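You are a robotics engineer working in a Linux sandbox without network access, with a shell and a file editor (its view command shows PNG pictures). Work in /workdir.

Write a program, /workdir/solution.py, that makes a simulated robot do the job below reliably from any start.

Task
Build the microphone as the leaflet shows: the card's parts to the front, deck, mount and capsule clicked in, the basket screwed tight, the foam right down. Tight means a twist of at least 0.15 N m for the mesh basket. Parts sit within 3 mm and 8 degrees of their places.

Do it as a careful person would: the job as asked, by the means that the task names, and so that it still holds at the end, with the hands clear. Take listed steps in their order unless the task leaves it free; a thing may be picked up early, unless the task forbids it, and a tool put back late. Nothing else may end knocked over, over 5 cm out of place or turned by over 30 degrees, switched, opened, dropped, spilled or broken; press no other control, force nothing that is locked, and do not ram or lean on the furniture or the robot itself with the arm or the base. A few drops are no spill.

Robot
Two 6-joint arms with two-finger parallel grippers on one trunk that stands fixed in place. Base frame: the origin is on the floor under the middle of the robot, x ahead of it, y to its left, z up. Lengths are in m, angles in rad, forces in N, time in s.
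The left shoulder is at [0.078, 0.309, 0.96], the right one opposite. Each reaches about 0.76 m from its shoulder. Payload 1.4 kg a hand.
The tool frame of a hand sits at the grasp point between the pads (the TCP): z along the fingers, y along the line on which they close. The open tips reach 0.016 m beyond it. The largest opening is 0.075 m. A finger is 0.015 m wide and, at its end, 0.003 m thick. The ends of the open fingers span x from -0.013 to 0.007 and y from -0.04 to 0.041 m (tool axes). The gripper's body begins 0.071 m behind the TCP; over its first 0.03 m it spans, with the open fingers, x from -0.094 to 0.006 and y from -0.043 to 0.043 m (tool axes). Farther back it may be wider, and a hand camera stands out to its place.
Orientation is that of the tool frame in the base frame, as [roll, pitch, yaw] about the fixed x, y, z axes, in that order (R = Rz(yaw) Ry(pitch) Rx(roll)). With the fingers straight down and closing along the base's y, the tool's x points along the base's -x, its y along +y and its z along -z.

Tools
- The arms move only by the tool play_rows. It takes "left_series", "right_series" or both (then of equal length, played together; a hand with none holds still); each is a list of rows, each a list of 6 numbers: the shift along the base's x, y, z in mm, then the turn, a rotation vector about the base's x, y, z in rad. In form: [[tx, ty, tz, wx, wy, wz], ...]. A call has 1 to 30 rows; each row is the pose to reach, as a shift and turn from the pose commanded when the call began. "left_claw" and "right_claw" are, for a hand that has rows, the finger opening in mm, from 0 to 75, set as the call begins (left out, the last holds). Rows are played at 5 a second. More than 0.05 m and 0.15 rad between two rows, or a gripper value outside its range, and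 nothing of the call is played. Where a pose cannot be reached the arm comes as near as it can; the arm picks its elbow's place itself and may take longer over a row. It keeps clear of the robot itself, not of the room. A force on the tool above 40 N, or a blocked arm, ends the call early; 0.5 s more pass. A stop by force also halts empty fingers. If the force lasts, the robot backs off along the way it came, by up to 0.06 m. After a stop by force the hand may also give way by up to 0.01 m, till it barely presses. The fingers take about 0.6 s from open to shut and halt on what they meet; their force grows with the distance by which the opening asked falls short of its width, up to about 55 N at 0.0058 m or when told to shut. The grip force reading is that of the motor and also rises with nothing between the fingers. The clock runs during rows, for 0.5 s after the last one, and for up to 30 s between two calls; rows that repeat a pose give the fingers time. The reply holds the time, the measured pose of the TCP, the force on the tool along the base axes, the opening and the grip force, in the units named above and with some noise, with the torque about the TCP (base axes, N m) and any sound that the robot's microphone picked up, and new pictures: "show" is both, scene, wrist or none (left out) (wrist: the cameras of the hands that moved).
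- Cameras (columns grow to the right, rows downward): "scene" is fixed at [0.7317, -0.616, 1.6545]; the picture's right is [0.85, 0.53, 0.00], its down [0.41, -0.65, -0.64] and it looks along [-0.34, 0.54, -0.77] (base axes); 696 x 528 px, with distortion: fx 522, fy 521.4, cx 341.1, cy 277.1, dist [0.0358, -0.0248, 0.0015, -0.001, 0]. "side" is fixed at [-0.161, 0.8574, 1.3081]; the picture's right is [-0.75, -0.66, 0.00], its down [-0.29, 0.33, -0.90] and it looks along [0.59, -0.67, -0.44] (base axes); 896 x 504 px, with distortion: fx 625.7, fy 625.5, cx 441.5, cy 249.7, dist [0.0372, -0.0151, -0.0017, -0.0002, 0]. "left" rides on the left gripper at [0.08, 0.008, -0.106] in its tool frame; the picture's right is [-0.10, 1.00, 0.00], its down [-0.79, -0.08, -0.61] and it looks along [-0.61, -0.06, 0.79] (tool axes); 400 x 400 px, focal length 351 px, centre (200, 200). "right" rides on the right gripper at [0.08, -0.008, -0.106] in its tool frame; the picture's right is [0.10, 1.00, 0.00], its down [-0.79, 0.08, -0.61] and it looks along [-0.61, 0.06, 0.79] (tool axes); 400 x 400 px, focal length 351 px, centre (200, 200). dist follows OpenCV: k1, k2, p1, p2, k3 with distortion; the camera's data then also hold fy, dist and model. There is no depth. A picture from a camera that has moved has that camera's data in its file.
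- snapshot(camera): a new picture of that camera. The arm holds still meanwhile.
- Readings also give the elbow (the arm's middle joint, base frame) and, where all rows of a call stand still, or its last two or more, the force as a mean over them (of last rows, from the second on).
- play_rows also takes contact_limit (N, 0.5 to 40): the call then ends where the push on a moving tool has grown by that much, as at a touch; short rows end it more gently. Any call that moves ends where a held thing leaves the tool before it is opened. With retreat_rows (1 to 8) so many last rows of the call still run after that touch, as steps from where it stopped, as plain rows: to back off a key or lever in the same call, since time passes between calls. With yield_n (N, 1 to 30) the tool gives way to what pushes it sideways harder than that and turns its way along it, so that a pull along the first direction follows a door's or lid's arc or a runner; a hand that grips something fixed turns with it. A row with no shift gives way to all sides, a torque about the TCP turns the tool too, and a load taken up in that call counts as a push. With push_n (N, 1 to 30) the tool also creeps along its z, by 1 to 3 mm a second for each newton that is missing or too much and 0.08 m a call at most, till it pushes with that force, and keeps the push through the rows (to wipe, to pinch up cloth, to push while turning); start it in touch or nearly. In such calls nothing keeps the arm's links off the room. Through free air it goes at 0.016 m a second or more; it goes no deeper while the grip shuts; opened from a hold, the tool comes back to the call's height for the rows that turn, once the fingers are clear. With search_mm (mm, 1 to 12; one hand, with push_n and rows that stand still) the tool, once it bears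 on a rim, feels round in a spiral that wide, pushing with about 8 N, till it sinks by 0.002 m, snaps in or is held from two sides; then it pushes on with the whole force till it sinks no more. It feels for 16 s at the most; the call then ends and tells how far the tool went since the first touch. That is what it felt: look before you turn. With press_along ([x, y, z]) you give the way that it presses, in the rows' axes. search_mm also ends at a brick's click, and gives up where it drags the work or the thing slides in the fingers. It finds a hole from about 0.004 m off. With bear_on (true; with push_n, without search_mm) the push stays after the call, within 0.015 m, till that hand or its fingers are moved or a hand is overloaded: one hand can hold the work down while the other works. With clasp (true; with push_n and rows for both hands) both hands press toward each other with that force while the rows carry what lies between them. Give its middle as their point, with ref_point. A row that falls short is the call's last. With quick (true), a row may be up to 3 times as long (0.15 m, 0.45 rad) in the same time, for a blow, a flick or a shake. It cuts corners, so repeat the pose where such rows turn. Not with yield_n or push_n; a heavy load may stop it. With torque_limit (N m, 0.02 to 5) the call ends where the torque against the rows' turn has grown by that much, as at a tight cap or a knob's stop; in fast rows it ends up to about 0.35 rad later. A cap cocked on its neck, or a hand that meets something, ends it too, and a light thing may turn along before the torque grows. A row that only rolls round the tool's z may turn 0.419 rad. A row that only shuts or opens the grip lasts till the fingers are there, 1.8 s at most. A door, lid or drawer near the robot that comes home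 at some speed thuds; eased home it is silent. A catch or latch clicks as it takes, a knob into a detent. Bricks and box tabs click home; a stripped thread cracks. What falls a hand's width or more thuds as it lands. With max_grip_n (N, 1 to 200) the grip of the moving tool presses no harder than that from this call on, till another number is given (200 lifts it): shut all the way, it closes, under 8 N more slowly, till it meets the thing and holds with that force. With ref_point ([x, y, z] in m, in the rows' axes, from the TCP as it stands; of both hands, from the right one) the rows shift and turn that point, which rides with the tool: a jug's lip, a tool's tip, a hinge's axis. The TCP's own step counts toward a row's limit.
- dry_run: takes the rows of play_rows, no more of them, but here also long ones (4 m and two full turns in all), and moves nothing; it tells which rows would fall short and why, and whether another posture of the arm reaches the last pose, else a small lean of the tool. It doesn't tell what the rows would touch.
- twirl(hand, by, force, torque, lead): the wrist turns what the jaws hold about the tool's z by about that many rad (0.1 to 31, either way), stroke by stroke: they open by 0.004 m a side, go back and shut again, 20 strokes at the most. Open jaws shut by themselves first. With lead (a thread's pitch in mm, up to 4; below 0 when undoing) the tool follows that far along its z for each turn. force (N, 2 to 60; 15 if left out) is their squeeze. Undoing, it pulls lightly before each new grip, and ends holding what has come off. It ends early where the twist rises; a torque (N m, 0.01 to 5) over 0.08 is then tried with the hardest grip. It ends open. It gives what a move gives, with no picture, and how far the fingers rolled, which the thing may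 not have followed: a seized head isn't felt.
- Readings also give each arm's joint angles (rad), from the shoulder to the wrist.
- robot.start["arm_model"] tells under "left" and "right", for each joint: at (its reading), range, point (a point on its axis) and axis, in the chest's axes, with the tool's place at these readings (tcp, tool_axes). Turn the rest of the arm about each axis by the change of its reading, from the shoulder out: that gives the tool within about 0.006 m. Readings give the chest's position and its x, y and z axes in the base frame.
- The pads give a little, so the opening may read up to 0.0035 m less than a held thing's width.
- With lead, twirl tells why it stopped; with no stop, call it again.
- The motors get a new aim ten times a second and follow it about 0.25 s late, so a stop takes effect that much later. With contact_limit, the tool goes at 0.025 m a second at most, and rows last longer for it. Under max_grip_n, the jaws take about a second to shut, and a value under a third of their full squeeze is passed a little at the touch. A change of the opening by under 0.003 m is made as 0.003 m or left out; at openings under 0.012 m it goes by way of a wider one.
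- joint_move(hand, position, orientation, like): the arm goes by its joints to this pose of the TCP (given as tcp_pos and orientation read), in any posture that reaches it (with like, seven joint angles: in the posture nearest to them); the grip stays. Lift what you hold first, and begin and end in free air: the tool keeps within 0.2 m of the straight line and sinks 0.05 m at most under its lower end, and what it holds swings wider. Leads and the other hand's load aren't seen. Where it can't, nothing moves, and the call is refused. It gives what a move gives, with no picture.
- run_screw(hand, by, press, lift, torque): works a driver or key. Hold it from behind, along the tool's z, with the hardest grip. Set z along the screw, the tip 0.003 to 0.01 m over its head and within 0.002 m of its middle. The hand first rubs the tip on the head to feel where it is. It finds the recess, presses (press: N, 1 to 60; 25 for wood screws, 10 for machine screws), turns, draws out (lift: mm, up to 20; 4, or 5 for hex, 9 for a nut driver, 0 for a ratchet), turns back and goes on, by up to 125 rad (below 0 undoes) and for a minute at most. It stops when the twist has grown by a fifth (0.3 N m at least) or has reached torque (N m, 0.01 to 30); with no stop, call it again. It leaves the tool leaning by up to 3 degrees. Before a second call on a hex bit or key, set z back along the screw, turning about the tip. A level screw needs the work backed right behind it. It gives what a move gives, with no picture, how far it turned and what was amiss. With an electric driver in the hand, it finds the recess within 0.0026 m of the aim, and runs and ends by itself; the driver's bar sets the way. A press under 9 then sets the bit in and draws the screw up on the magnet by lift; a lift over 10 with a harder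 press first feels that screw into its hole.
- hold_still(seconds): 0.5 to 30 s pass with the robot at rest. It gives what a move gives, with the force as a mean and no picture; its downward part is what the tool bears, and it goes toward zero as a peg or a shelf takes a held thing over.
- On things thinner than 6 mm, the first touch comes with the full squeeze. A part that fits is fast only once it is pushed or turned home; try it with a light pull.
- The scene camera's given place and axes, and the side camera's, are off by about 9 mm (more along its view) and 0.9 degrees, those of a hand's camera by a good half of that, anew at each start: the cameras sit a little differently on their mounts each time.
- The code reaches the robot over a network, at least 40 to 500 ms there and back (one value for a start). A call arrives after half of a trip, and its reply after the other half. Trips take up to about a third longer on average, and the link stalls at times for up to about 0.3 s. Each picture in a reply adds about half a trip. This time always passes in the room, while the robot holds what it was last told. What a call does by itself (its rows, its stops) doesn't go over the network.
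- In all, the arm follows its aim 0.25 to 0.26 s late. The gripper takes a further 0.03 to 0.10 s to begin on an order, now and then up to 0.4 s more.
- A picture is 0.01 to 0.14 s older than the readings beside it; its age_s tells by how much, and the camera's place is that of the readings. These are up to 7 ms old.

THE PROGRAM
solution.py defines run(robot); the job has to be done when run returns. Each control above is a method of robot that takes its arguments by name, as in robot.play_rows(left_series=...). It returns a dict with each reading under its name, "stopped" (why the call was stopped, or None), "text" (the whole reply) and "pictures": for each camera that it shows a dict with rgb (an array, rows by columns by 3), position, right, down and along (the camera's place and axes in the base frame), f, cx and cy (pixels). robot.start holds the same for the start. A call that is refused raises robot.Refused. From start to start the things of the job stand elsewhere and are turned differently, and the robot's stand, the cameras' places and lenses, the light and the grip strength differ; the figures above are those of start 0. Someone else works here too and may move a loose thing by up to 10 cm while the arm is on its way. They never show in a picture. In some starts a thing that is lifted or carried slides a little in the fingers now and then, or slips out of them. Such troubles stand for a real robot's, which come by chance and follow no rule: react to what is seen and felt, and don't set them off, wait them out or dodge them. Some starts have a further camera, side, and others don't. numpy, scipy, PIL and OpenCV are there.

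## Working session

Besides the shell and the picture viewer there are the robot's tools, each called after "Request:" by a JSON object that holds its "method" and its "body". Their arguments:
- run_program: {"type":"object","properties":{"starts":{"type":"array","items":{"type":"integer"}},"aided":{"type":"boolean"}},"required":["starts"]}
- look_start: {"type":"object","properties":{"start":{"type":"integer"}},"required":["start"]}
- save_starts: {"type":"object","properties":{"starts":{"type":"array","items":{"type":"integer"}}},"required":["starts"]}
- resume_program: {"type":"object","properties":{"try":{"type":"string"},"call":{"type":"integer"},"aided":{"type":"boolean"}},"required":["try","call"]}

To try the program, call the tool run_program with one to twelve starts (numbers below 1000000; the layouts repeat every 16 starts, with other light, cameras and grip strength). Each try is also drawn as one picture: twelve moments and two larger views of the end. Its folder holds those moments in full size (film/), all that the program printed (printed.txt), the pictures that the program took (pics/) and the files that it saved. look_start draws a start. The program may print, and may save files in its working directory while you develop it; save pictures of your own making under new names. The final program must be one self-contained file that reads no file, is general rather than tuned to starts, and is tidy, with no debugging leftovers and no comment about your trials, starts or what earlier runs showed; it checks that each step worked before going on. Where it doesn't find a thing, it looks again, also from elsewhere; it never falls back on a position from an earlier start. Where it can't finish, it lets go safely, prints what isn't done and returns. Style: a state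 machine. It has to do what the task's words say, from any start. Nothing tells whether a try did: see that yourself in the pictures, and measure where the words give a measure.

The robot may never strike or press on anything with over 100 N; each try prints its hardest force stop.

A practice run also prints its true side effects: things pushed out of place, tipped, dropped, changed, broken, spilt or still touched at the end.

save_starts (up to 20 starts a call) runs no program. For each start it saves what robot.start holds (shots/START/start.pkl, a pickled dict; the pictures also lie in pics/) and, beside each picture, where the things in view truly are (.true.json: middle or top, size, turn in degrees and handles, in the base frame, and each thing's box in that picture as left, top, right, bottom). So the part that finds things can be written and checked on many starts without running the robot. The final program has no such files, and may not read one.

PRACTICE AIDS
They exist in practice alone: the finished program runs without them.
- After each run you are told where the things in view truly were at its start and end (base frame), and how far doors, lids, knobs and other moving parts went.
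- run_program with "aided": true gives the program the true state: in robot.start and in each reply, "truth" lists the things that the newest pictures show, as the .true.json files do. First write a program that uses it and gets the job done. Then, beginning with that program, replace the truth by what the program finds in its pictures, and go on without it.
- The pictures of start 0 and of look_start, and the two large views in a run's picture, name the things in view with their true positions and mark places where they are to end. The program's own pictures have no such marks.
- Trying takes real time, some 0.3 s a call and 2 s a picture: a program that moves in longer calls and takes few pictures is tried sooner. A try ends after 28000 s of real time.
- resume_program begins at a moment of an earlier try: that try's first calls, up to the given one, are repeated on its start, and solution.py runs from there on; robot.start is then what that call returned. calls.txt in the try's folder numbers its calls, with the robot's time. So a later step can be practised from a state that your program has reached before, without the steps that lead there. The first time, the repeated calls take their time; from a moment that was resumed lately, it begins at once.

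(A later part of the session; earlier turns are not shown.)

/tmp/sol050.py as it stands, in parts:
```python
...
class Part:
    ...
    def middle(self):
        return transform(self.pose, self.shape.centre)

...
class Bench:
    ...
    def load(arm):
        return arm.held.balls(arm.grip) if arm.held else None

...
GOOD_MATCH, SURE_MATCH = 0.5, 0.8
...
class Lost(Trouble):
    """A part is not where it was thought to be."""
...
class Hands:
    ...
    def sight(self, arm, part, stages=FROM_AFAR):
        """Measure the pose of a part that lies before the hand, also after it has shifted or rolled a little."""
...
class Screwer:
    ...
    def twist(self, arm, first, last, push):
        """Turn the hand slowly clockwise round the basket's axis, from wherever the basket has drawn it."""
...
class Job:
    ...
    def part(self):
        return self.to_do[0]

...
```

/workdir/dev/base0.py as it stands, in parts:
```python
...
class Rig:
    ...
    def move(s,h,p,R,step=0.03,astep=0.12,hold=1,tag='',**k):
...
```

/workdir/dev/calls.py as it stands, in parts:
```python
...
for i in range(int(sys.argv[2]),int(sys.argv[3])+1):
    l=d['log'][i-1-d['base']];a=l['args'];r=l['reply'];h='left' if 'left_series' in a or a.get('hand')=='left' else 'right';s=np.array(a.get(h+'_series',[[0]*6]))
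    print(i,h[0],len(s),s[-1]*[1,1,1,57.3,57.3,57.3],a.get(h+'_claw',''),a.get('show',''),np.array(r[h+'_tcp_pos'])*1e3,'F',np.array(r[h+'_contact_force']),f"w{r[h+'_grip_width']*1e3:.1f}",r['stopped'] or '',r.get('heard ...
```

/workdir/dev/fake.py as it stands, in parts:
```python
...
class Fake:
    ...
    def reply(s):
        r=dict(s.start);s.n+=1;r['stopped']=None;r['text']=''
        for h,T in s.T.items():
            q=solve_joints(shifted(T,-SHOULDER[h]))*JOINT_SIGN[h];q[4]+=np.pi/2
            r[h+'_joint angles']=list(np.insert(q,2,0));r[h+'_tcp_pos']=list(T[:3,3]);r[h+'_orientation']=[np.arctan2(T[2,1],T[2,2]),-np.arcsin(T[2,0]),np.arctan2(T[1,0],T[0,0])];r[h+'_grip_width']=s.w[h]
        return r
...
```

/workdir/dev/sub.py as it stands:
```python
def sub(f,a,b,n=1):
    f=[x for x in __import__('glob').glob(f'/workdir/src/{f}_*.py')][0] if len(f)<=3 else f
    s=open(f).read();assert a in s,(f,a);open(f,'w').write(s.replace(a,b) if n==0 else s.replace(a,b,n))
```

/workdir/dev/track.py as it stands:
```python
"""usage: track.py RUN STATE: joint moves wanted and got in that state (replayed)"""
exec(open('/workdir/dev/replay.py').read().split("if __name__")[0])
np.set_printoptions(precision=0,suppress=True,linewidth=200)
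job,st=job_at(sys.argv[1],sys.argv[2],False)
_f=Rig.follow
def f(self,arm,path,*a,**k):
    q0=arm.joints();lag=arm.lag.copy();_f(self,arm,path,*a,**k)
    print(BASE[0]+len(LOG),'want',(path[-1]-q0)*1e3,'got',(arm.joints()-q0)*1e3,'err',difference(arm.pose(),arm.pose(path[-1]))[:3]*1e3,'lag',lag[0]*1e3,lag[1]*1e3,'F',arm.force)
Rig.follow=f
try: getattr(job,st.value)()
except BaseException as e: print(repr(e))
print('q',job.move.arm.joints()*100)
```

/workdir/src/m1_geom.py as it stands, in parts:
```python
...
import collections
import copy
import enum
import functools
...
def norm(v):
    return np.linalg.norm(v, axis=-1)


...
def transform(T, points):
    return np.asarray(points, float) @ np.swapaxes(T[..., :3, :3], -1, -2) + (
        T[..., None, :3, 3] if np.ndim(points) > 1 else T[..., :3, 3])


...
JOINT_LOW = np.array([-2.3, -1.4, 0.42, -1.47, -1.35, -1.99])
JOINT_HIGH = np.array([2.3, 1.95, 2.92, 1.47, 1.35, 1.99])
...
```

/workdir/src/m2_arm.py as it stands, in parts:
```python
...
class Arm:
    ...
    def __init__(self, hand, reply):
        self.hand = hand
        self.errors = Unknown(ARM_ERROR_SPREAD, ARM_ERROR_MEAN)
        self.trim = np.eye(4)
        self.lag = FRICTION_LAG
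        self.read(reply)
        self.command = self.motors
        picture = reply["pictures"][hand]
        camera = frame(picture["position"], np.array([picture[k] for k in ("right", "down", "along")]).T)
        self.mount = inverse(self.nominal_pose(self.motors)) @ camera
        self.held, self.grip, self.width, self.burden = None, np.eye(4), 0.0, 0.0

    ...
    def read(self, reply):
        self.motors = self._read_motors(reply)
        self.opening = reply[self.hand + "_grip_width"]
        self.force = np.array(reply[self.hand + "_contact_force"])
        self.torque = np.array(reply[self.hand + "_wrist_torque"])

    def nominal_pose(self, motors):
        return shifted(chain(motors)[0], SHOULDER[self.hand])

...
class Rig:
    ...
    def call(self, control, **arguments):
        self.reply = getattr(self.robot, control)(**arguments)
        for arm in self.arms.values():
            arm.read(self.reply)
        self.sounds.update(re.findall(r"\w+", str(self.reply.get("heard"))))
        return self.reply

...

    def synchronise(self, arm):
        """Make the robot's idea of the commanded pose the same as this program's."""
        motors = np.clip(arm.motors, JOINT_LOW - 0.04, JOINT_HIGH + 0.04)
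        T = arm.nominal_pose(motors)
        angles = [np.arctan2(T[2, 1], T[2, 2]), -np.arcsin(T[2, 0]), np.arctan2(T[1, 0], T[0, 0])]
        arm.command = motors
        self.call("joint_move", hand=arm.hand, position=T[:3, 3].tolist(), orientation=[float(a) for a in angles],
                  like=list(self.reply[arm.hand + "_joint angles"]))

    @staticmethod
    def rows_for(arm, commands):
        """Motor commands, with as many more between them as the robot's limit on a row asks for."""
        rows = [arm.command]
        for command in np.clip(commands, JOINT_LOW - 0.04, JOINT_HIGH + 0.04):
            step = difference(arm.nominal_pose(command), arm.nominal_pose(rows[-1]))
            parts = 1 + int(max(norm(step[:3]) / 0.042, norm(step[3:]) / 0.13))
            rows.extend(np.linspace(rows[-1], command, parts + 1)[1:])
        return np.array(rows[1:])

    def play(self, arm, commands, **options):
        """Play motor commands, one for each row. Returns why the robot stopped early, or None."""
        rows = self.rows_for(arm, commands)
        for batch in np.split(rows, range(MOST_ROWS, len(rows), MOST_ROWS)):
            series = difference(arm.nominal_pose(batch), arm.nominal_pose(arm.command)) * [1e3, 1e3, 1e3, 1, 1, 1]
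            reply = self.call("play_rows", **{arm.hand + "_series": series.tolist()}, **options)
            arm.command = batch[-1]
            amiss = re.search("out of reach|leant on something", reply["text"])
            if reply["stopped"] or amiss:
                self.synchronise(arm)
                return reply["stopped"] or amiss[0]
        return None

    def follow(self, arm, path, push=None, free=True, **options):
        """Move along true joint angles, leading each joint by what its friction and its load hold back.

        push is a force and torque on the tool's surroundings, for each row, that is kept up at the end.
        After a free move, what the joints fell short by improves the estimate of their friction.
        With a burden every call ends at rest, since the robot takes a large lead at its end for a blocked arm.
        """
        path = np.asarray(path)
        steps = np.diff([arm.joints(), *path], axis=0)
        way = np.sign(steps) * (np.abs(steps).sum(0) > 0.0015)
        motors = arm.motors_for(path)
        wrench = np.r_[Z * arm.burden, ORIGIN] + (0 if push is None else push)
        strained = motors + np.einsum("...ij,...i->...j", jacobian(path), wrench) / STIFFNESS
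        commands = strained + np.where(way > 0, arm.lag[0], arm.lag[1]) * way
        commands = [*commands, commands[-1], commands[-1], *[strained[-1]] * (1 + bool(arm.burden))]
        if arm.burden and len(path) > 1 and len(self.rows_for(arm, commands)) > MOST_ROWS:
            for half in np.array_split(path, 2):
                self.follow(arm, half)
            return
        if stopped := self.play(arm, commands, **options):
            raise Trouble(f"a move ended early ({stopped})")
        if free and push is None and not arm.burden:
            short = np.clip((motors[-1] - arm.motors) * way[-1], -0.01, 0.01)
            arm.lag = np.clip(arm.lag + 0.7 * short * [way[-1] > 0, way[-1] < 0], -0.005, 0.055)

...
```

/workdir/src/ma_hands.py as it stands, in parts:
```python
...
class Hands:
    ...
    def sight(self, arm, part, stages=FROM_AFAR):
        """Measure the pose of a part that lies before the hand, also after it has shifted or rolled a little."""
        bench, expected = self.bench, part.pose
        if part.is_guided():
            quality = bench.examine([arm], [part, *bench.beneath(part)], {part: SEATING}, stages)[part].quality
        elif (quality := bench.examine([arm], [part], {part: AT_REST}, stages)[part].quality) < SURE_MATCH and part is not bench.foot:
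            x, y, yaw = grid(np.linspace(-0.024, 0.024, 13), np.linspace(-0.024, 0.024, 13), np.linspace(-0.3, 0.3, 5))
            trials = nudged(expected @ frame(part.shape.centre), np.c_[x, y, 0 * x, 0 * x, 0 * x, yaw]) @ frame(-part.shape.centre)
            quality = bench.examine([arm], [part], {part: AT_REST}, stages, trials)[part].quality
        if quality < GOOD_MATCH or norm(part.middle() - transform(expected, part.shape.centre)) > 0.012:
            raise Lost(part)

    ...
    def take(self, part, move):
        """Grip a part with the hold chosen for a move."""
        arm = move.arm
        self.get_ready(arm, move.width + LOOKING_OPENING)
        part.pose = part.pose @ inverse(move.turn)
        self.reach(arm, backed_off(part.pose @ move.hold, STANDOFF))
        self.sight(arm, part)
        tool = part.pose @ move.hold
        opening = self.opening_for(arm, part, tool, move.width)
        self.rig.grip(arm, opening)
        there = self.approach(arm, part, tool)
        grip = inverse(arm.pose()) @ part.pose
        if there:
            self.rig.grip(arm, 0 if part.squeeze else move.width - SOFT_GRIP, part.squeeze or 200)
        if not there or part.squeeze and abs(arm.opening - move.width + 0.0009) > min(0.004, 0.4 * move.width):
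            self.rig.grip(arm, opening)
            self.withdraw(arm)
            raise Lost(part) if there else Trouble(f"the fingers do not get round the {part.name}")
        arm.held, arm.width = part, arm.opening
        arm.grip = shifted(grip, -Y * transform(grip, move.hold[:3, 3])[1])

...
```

```bash
cd /workdir && python3 - <<'EOF'
exec(open('dev/sub.py').read())
s=open('src/m2_arm.py').read()
a=s.index('    def synchronise(self, arm):');b=s.index('    @staticmethod\n    def rows_for')
s=s[:a]+'''    def synchronise(self, arm):
        """Make the robot's idea of the commanded pose the same as this program's, from which it slowly drifts."""
        motors = np.clip(arm.motors, JOINT_LOW - 0.04, JOINT_HIGH + 0.04)
        T = arm.nominal_pose(motors)
        angles = [np.arctan2(T[2, 1], T[2, 2]), -np.arcsin(T[2, 0]), np.arctan2(T[1, 0], T[0, 0])]
        arm.unsynchronised = 0
        with contextlib.suppress(self.robot.Refused):
            self.call("joint_move", hand=arm.hand, position=T[:3, 3].tolist(), orientation=[float(a) for a in angles],
                      like=list(self.reply[arm.hand + "_joint angles"]))
            arm.command = motors

'''+s[b:]
open('src/m2_arm.py','w').write(s)
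sub('m2','''            arm.command = batch[-1]
''','''            arm.command = arm.motors if reply["stopped"] else batch[-1]
            arm.unsynchronised += 1
''')
sub('m2','''        self.command = self.motors
''','''        self.command, self.unsynchronised = self.motors, 0
''')
sub('m2','''        path = np.asarray(path)
        steps =''','''        if arm.unsynchronised > 10 and push is None and not arm.burden:
            self.synchronise(arm)
        path = np.asarray(path)
        steps =''')
sub('m1','import copy\n','import contextlib\nimport copy\n')
sub('ma','''        if quality < GOOD_MATCH or norm(part.middle() - transform(expected, part.shape.centre)) > 0.012:
''','''        if quality < GOOD_MATCH:
''')
sub('ma','''        self.sight(arm, part)
        tool = part.pose @ move.hold
''','''        expected = part.middle()
        self.sight(arm, part)
        if norm(part.middle() - expected) > 0.012:
            raise Lost(part)
        tool = part.pose @ move.hold
''')
EOF
head -22 src/m1_geom.py; sed -n '/^315 CHOOSE basket/,/CHOOSE foam/p' runs/050_start78/trace.txt | cut -c1-190 | grep -v "RECOVER\|LOCATE\|CHOOSE"
```

```text
"""Builds the microphone kit with two arms, guided by the cameras on their hands.

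The arms are first calibrated against the kit's mat. Every part is found, and later followed in the hand and
on the microphone, by fitting its shape to the pictures. The state machine that runs the job is the class Job.
"""
import collections
import contextlib
import copy
import enum
import functools
import itertools
import re
from typing import NamedTuple

import cv2
import numpy as np
from scipy.ndimage import gaussian_filter
from scipy.sparse.csgraph import dijkstra
from scipy.spatial import ConvexHull
from scipy.spatial.distance import cdist
from scipy.stats.qmc import Halton

315   move right cost8.0 w45 lean60 through=False goal=None
315 TAKE basket t763
318   ex  basket 89/85/176 d[-0.8 -0.2  0.3  0.  -0.1  0.2] 
327   taken w43.7/45.0 dev[ 0.1  0.3 -0.7]
328 INSERT basket t793
333   ex  basket 94/77/302 80/83/212 0/0/0 81/82/131 72/71/275 69/64/29 97/93/64 d[ 2.5 -0.5  3.7  0.   4.3  0.5] off[ 1.7 -1.5 65.6][-3.7  1.5 -0. ] TRUE xy[-1.  1.] z203 yaw75 tilt1
343   ex  basket 92/78/292 78/86/220 0/0/0 97/83/127 82/77/247 78/70/37 91/94/67 d[ 0.2 -0.4  0.  -0.   0.2  0.7] off[-0.   0.5 63.3][-1.  -0.5  0. ] TRUE xy[ 0. -2.] z199 yaw75 tilt4
344     sink 53 h53.0
347     lower 12 h11.2
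352   ex  basket 87/78/310 76/84/184 0/0/0 91/83/134 65/85/165 0/0/0 0/0/0 d[ 0.6  0.4 -0.5 -0.1  0.7 -0.5] off[-0.6  0.2 10.6][-0.5 -0.1  0. ] TRUE xy[-1. -1.] z145 yaw75 tilt5
361   ex  basket 86/77/299 77/82/179 0/0/0 93/83/136 66/85/159 0/0/0 0/0/0 d[ 0.   0.1 -0.1 -0.3 -0.1  0. ] off[ 0.3 -0.1 11.5][-0.1  0.3 -0. ] TRUE xy[0. 0.] z146 yaw76 tilt5
362     sink 6 h9.1
363     lower 6 h9.2
366 CHECK basket t869
371   ex T basket 98/83/148 100/96/3 0/0/0 98/89/82 89/83/87 0/0/0 0/0/0 d[ 0.5  1.5 -7.2  0.2 -1.8  0.5] off[ 0.8 -0.6  2.2][-1.9  0.4 -0. ] TRUE xy[-6.  1.] z140 yaw77 tilt6
371 TIGHTEN basket t885
374   ex T basket 87/91/190 89/85/66 0/0/0 96/89/52 97/85/63 0/0/0 0/0/0 d[-2.2  0.7 -3.  -1.7  0.3  0.1] off[ 1.6  0.7 -0.7][-1.5  2.2 -0. ] TRUE xy[-6.  1.] z140 yaw77 tilt6
389 HEARD pop
392 HEARD snap
392     stroke 1.8 False 7 9 5 5 7 4 3 1 4 deck1
409     stroke 4.2 False 9 8 7 5 0 0 4 4 4 8 4 9 deck0
427     stroke 6.6 False 8 7 1 5 4 2 3 8 4 4 4 6 deck1
443     stroke 9.0 False 0 5 5 5 7 4 6 -1 3 1 8 5 deck1
462     stroke 11.4 False 3 1 2 5 -4 -2 -0 1 5 1 1 -1 deck1
481     stroke 13.8 False 3 2 1 1 4 3 3 5 5 3 2 4 deck1
500     stroke 16.2 False 1 7 3 5 3 0 1 4 -3 4 2 5 deck1
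514     stroke 18.0 False 3 3 6 5 4 2 3 2 5 deck1
524 HEARD pop
527 HEARD snap
527     stroke 18.2 False 5 1 2 2 2 2 deck1
542 HEARD pop
545 HEARD snap
545     stroke 18.6 False 5 3 4 7 6 7 9 15 13 15 19 deck0
553 HEARD pop
553 MOVED capsule mount [-2.  0.  0.]
553 MOVED microphone capsule [-2.  0.  0.]
556 MOVED capsule mount [2. 0. 0.]
556 MOVED microphone capsule [2. 0. 0.]
556     stroke 18.8 False 27 27 30 29 deck-1
562     press 24 h0.0
564     press 28 h0.0
566     press 32 h0.0
569 TROUBLE the deck does not go back into its clip
571 CHECK basket t1312
574   ex T basket 96/83/156 93/91/128 0/0/0 100/90/119 92/86/59 0/0/0 0/0/0 d[ 0.6 -0.9  1.7  1.5  0.8  0.2] off[ 0.5 -0.2  1.2][-0.7  0.6 -0. ] TRUE xy[-1.  1.] z138 yaw91 tilt0
574 TIGHTEN basket t1320
577   ends 0.21
577   ex T basket 95/91/177 88/84/58 0/0/0 88/85/60 90/86/48 0/0/0 0/0/0 d[-0.3 -0.4  0.2  0.4  0.6 -0.7] off[ 0.2 -0.1  1.5][-0.1  0.2 -0. ] TRUE xy[-1.  1.] z138 yaw91 tilt0
587 HEARD snap
587     press 24 h0.0
597 HEARD pop
600     stroke 18.8 False 24 deck-2
606     press 24 h0.0
608     press 28 h0.0
610     press 32 h0.0
613 TROUBLE the deck does not go back into its clip
615 CHECK basket t1407
618   ex T basket 98/85/160 95/96/20 0/0/0 100/92/91 85/88/59 0/0/0 0/0/0 d[ 0.1 -0.2 -0.8 -0.2  0.8 -0.2] off[0.1 0.1 0.5][0.7 0.3 0. ] TRUE xy[0. 1.] z138 yaw90 tilt0
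618 TIGHTEN basket t1417
621   ends 0.19
621   ex T basket 94/90/190 89/85/75 0/0/0 94/88/67 86/80/44 0/0/0 0/0/0 d[ 0.   0.1  0.8  0.1 -0.9 -0.8] off[ 0.3 -0.1  1.3][-0.2  0.3 -0. ] TRUE xy[0. 1.] z138 yaw90 tilt0
631 HEARD snap
631     press 24 h0.0
644     stroke 18.8 True 25 26 43 deck-2
646 CHECK basket t1478
649   ex T basket 99/85/156 90/95/72 0/0/0 98/89/103 87/84/55 0/0/0 0/0/0 d[ 0.6 -0.5 -0.7 -0.6  0.2 -0.3] off[-0.3 -0.5  0.6][-0.   0.9 -0. ] TRUE xy[0. 0.] z138 yaw89 tilt0
649 NEXT_PART basket t1486
```

```bash
cd /workdir && cat > dev/twist.py <<'EOF'
"""usage: twist.py RUNPREFIX: upright torque read in the last steps of the final stroke, and the basket's true turn"""
import pickle,sys,glob,re,numpy as np
for f in sorted(glob.glob(f'/workdir/runs/{sys.argv[1]}*/trace.txt')):
    m=re.findall(r'(\d+)\s+stroke \S+ True',open(f).read())
    if not m: continue
    d=pickle.load(open(f.replace('trace.txt','log.pkl'),'rb'));n=int(m[-1])-d['base'];out=[]
    for l in d['log'][n-16:n]:
        h='left' if 'left_series' in l['args'] else 'right';r=l['reply']
        if h+'_series' in l['args'] and h+'_claw' not in l['args'] and r[h+'_gripper_force']>5: out.append(r[h+'_wrist_torque'][2])
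    print(f.split('/')[-2],out)
print([t for t in r['truth'] if 'basket' in t['name']] if r.get('truth') else '')
EOF
python3 dev/twist.py 049 | cut -c1-200; python3 dev/twist.py 050 | cut -c1-700
```

```text
049_start65 [0.13, 0.14, 0.19, 0.21, 0.25, 0.26, 0.22, 0.27, 0.38, 0.13]
049_start66 [0.12, 0.05, 0.16, 0.08, 0.13, 0.19, 0.18, 0.18, 0.15, 0.19, 0.25, 0.24, 0.23, 0.39, 0.15]
049_start67 [0.22, 0.25, 0.25, 0.04, -0.1, 0.02, 0.07, 0.04, 0.12, 0.18, 0.32, 0.08]
049_start68 [0.05, 0.12, 0.11, 0.17, 0.14, 0.2, 0.21, 0.19, 0.18, 0.18, 0.21, 0.24, 0.19, 0.35, 0.06]
049_start74 [0.05, 0.09, 0.07, 0.11, 0.13, 0.16, 0.16, 0.17, 0.23, 0.22, 0.26, 0.23, 0.22, 0.32, 0.11]
[{'name': 'mesh basket', 'centre': [0.445, -0.09, 0.942], 'size': [0.046, 0.046, 0.07], 'yaw': -62.0, 'tilt': 0, 'foot_top_z': [0.907, 0.977]}]
050_start69 [0.13, 0.15, 0.18, -0.07, -0.07, 0.06, 0.23, 0.24, 0.24, 0.17, 0.26, 0.24, 0.24, 0.39, 0.1]
050_start70 [0.06, 0.1, 0.15, 0.21, 0.21, 0.24, 0.16, 0.26, 0.45, 0.11]
050_start71 [0.02, 0.05, 0.11, 0.06, 0.18, 0.22, 0.19, 0.2, 0.26, 0.24, 0.24, 0.26, 0.31, 0.38, 0.06]
050_start72 [0.02, -0.01, 0.19, 0.27, 0.27, 0.09]
050_start75 [0.26, 0.27, 0.34, 0.11, -0.01, 0.04, 0.31, 0.33, 0.09]
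050_start78 [-0.01, 0.02, 0.23, 0.22, 0.37, 0.1]
[{'name': 'mesh basket', 'centre': [0.371, -0.072, 0.942], 'size': [0.046, 0.046, 0.07], 'yaw': 177.0, 'tilt': 0, 'foot_top_z': [0.907, 0.977]}]
```

```bash
cd /workdir && cat b.sh && wc -l src/*
```

```text
#!/bin/bash
# usage: b.sh [statefile [extra.py]] -> traced build;  b.sh final -> plain build
cd /workdir
if [ "$1" = final ]; then cat src/m*.py > solution.py; else
cat src/m*.py dev/trace.py > solution.py
if [ -n "$1" ] && [ "$1" != - ]; then python3 -c "
import base64,sys,pickle;b=open('$1','rb').read();print('import base64\nSTATE=pickle.loads(base64.b64decode(%r))'%base64.b64encode(b));print('calls',pickle.loads(b)['calls'],file=sys.stderr)" >> solution.py; else echo "STATE=None" >> solution.py; fi
[ -n "$2" ] && cat $2 >> solution.py
fi
cd /tmp; python3 -c "exec(open('/workdir/solution.py').read())"
   177 src/m1_geom.py
   231 src/m2_arm.py
   205 src/m3_plan.py
   148 src/m4_shapes.py
   348 src/m5_vision.py
   198 src/m6_parts.py
   297 src/m7_find.py
   245 src/m8_bench.py
   240 src/m9_choose.py
   211 src/ma_hands.py
   148 src/mb_scout.py
   270 src/mc_fitter.py
   180 src/md_job.py
  2898 total
```

```bash
cd /workdir && cat src/m2_arm.py
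```

```text
# ----------------------------------------------------------------------------- the arms

STIFFNESS = np.array([80., 80, 80, 10, 10, 10])
FRICTION_LAG = np.array([[7., 22, 14, 20, 18, 17], [7, 32, 20, 23, 18, 17]]) * 1e-3
JOINT_JERK = np.array([1., 2, 2, 2.5, 2.5, 2.5]) * 1e-3
JOINT_SETS = np.array(list(itertools.product((0., 1.), repeat=6)))[1:]
HAND_MASS_CENTRE = np.array([-0.03, 0, -0.1])
WIDE_OPEN, MOST_ROWS, MOST_GIVE = 0.075, 30, 0.115

# What the readings leave out: joint offsets, the shoulder's and the camera's seats, and sag.
ARM_ERROR_MEAN = np.r_[np.zeros(10), -0.008, np.zeros(7), 0.028, 0.0, 0.125, 0.15, 0.15]
ARM_ERROR_SPREAD = np.r_[0.02, 0.02, 0.02, 0.045, 0.035, 0.035, [0.006] * 3, 0.006, 0.01, 0.002,
                         0.005, 0.004, 0.008, [0.008] * 3, 0.02, 0.015, 0.05, 0.04, 0.03]


class Trouble(Exception):
    """A step did not work out."""


class Unknown:
    """A Gaussian belief about some numbers, with the best guess in value."""

    def __init__(self, spread, mean=0.0):
        self.root = np.diag(spread)
        self.mean = np.zeros(len(spread)) + mean
        self.value = self.mean.copy()


def compliance(q, point):
    """How far the TCP gives for each newton of an upright force at a point of the tool."""
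    return norm(jacobian(q)[..., :3, :] @ (jacobian(q, point)[..., 2, :] / STIFFNESS)[..., None] @ np.ones(1))


def bent_joints(motors, errors):
    """True joint angles for motor angles, given the arm's errors."""
    tool, places, axes = chain(motors)
    levers = transform(tool, HAND_MASS_CENTRE)[..., None, :] - places
    load = (axes * np.cross(levers, -Z)).sum(-1)
    return motors + errors[..., :6] + load * np.insert(errors[..., 18:], 0, 0, -1)


class Arm:
    """One arm: its readings, its last command and the calibration that links them to the room."""

    def __init__(self, hand, reply):
        self.hand = hand
        self.errors = Unknown(ARM_ERROR_SPREAD, ARM_ERROR_MEAN)
        self.trim = np.eye(4)
        self.lag = FRICTION_LAG
        self.read(reply)
        self.command, self.unsynchronised = self.motors, 0
        picture = reply["pictures"][hand]
        camera = frame(picture["position"], np.array([picture[k] for k in ("right", "down", "along")]).T)
        self.mount = inverse(self.nominal_pose(self.motors)) @ camera
        self.held, self.grip, self.width, self.burden = None, np.eye(4), 0.0, 0.0

    def _read_motors(self, reply):
        q = np.array(reply[self.hand + "_joint angles"])[[0, 1, 3, 4, 5, 6]]
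        q = (q - [0, 0, 0, 0, np.pi / 2, 0]) * JOINT_SIGN[self.hand]
        roll, pitch, yaw = reply[self.hand + "_orientation"]
        pose = frame(reply[self.hand + "_tcp_pos"], about(Z, yaw) @ about(Y, pitch) @ about(X, roll))
        weight = np.array([7., 7, 7, 1, 1, 1])
        A = np.vstack([jacobian(q) * weight[:, None], np.eye(6)])
        b = np.r_[difference(pose, self.nominal_pose(q)) * weight, np.zeros(6)]
        return q + np.linalg.lstsq(A, b, rcond=None)[0]

    def read(self, reply):
        self.motors = self._read_motors(reply)
        self.opening = reply[self.hand + "_grip_width"]
        self.force = np.array(reply[self.hand + "_contact_force"])
        self.torque = np.array(reply[self.hand + "_wrist_torque"])

    def nominal_pose(self, motors):
        return shifted(chain(motors)[0], SHOULDER[self.hand])

    def base(self, errors=None):
        errors = self.errors.value if errors is None else errors
        return shifted(small_motion(errors[..., 6:12]), SHOULDER[self.hand])

    def camera_seat(self, errors=None):
        errors = self.errors.value if errors is None else errors
        return self.mount @ small_motion(errors[..., 12:18])

    def joints(self):
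        return bent_joints(self.motors, self.errors.value)

    def pose(self, q=None):
        return self.base() @ chain(self.joints() if q is None else q)[0] @ self.trim

    def motors_for(self, q):
        motors = q - self.errors.value[:6]
        return motors - (bent_joints(motors, self.errors.value) - q)

    def solve(self, poses):
        """True joint angles for tool poses, and how far they stay within the joints' ranges."""
        q = solve_joints(inverse(self.base()) @ poses @ inverse(self.trim))
        motors = q - self.errors.value[:6]
        room = np.minimum(motors - JOINT_LOW, JOINT_HIGH - motors).min(-1)
        return np.nan_to_num(q), np.nan_to_num(room, nan=-1.0)

    def joints_for(self, poses):
        q, room = self.solve(poses)
        if np.min(room) < -0.03:
            raise Trouble("a pose is out of reach")
        return q


class Rig:
    """Both arms, driven in joint space through the robot's pose rows."""

    def __init__(self, robot):
        self.robot = robot
        self.reply = robot.start
        self.arms = {hand: Arm(hand, robot.start) for hand in HANDS}
        self.sounds = collections.Counter()

    def other(self, arm):
        return next(a for a in self.arms.values() if a is not arm)

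    def call(self, control, **arguments):
        self.reply = getattr(self.robot, control)(**arguments)
        for arm in self.arms.values():
            arm.read(self.reply)
        self.sounds.update(re.findall(r"\w+", str(self.reply.get("heard"))))
        return self.reply

    def clips(self):
        """How many clips are fast, going by the sounds of their catching and letting go."""
        return self.sounds["snap"] - self.sounds["pop"]

    def synchronise(self, arm):
        """Make the robot's idea of the commanded pose the same as this program's, from which it slowly drifts."""
        motors = np.clip(arm.motors, JOINT_LOW - 0.04, JOINT_HIGH + 0.04)
        T = arm.nominal_pose(motors)
        angles = [np.arctan2(T[2, 1], T[2, 2]), -np.arcsin(T[2, 0]), np.arctan2(T[1, 0], T[0, 0])]
        arm.unsynchronised = 0
        with contextlib.suppress(self.robot.Refused):
            self.call("joint_move", hand=arm.hand, position=T[:3, 3].tolist(), orientation=[float(a) for a in angles],
                      like=list(self.reply[arm.hand + "_joint angles"]))
            arm.command = motors

    @staticmethod
    def rows_for(arm, commands):
        """Motor commands, with as many more between them as the robot's limit on a row asks for."""
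        rows = [arm.command]
        for command in np.clip(commands, JOINT_LOW - 0.04, JOINT_HIGH + 0.04):
            step = difference(arm.nominal_pose(command), arm.nominal_pose(rows[-1]))
            parts = 1 + int(max(norm(step[:3]) / 0.042, norm(step[3:]) / 0.13))
            rows.extend(np.linspace(rows[-1], command, parts + 1)[1:])
        return np.array(rows[1:])

    def play(self, arm, commands, **options):
        """Play motor commands, one for each row. Returns why the robot stopped early, or None."""
        rows = self.rows_for(arm, commands)
        for batch in np.split(rows, range(MOST_ROWS, len(rows), MOST_ROWS)):
            series = difference(arm.nominal_pose(batch), arm.nominal_pose(arm.command)) * [1e3, 1e3, 1e3, 1, 1, 1]
            reply = self.call("play_rows", **{arm.hand + "_series": series.tolist()}, **options)
            arm.command = arm.motors if reply["stopped"] else batch[-1]
            arm.unsynchronised += 1
            amiss = re.search("out of reach|leant on something", reply["text"])
            if reply["stopped"] or amiss:
                self.synchronise(arm)
                return reply["stopped"] or amiss[0]
        return None

    def follow(self, arm, path, push=None, free=True, **options):
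        """Move along true joint angles, leading each joint by what its friction and its load hold back.

        push is a force and torque on the tool's surroundings, for each row, that is kept up at the end.
        After a free move, what the joints fell short by improves the estimate of their friction.
        With a burden every call ends at rest, since the robot takes a large lead at its end for a blocked arm.
        """
        if arm.unsynchronised > 10 and push is None and not arm.burden:
            self.synchronise(arm)
        path = np.asarray(path)
        steps = np.diff([arm.joints(), *path], axis=0)
        way = np.sign(steps) * (np.abs(steps).sum(0) > 0.0015)
        motors = arm.motors_for(path)
        wrench = np.r_[Z * arm.burden, ORIGIN] + (0 if push is None else push)
        strained = motors + np.einsum("...ij,...i->...j", jacobian(path), wrench) / STIFFNESS
        commands = strained + np.where(way > 0, arm.lag[0], arm.lag[1]) * way
        commands = [*commands, commands[-1], commands[-1], *[strained[-1]] * (1 + bool(arm.burden))]
        if arm.burden and len(path) > 1 and len(self.rows_for(arm, commands)) > MOST_ROWS:
            for half in np.array_split(path, 2):
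                self.follow(arm, half)
            return
        if stopped := self.play(arm, commands, **options):
            raise Trouble(f"a move ended early ({stopped})")
        if free and push is None and not arm.burden:
            short = np.clip((motors[-1] - arm.motors) * way[-1], -0.01, 0.01)
            arm.lag = np.clip(arm.lag + 0.7 * short * [way[-1] > 0, way[-1] < 0], -0.005, 0.055)

    def glide(self, arm, goal, step=0.01, **options):
        """Move the tool to a pose in a straight line."""
        start = arm.pose()
        change = difference(goal, start)
        rows = 2 + int((norm(change[:3]) + 0.1 * norm(change[3:])) / step)
        t = np.linspace(0, 1, rows + 1)[1:, None]
        self.follow(arm, arm.joints_for(nudged(start, change * (1.5 * t - 0.5 * t ** 3))), **options)

    def settle(self, arm, goal, point=ORIGIN, tolerance=0.0005, tries=8, upright=0.7):
        """Bring a point of the tool to its place by small steps of as few joints as will do. Returns how far off it stays."""
        weight, before, setbacks = np.array([1, 1, upright, 0.03, 0.03, 0.03]), np.inf, 0
        for _ in range(tries):
            error = difference(goal @ frame(point), arm.pose() @ frame(point)) * weight
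            J = jacobian(arm.joints(), point) * weight[:, None]
            used = J * JOINT_SETS[:, None]
            steps = np.linalg.solve(np.swapaxes(used, 1, 2) @ used + 1e-5 * np.eye(6), (error @ used)[..., None])[..., 0]
            left = np.hypot(norm(steps @ J.T - error), norm(JOINT_SETS * norm(J.T) * JOINT_JERK))
            setbacks += norm(error) > max(0.006, 0.8 * before)
            if norm(error) < max(tolerance, left.min()) or setbacks > 1:
                break
            before = norm(error)
            self.follow(arm, [arm.joints() + steps[left.argmin()]])
        return norm(difference(goal @ frame(point), arm.pose() @ frame(point))[:3])

    def relax(self, arm):
        """Take the strain out of the joints."""
        arm.burden = 0.0
        self.play(arm, np.linspace(arm.command, arm.motors, 5)[1:])

    def grip(self, arm, opening, force=200, rows=1):
        options = {arm.hand + "_claw": float(np.clip(opening, 0, WIDE_OPEN) * 1e3), "max_grip_n": force}
        return self.play(arm, [arm.command] * rows, **options)

    def photograph(self, *arms):
        """New pictures from these arms' cameras."""
        rows = {arm.hand + "_series": [[0.0] * 6] for arm in arms}
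        return self.call("play_rows", show="wrist", **rows)["pictures"]
```

```bash
cd /workdir && ./b.sh
```

```text
(no output)
```

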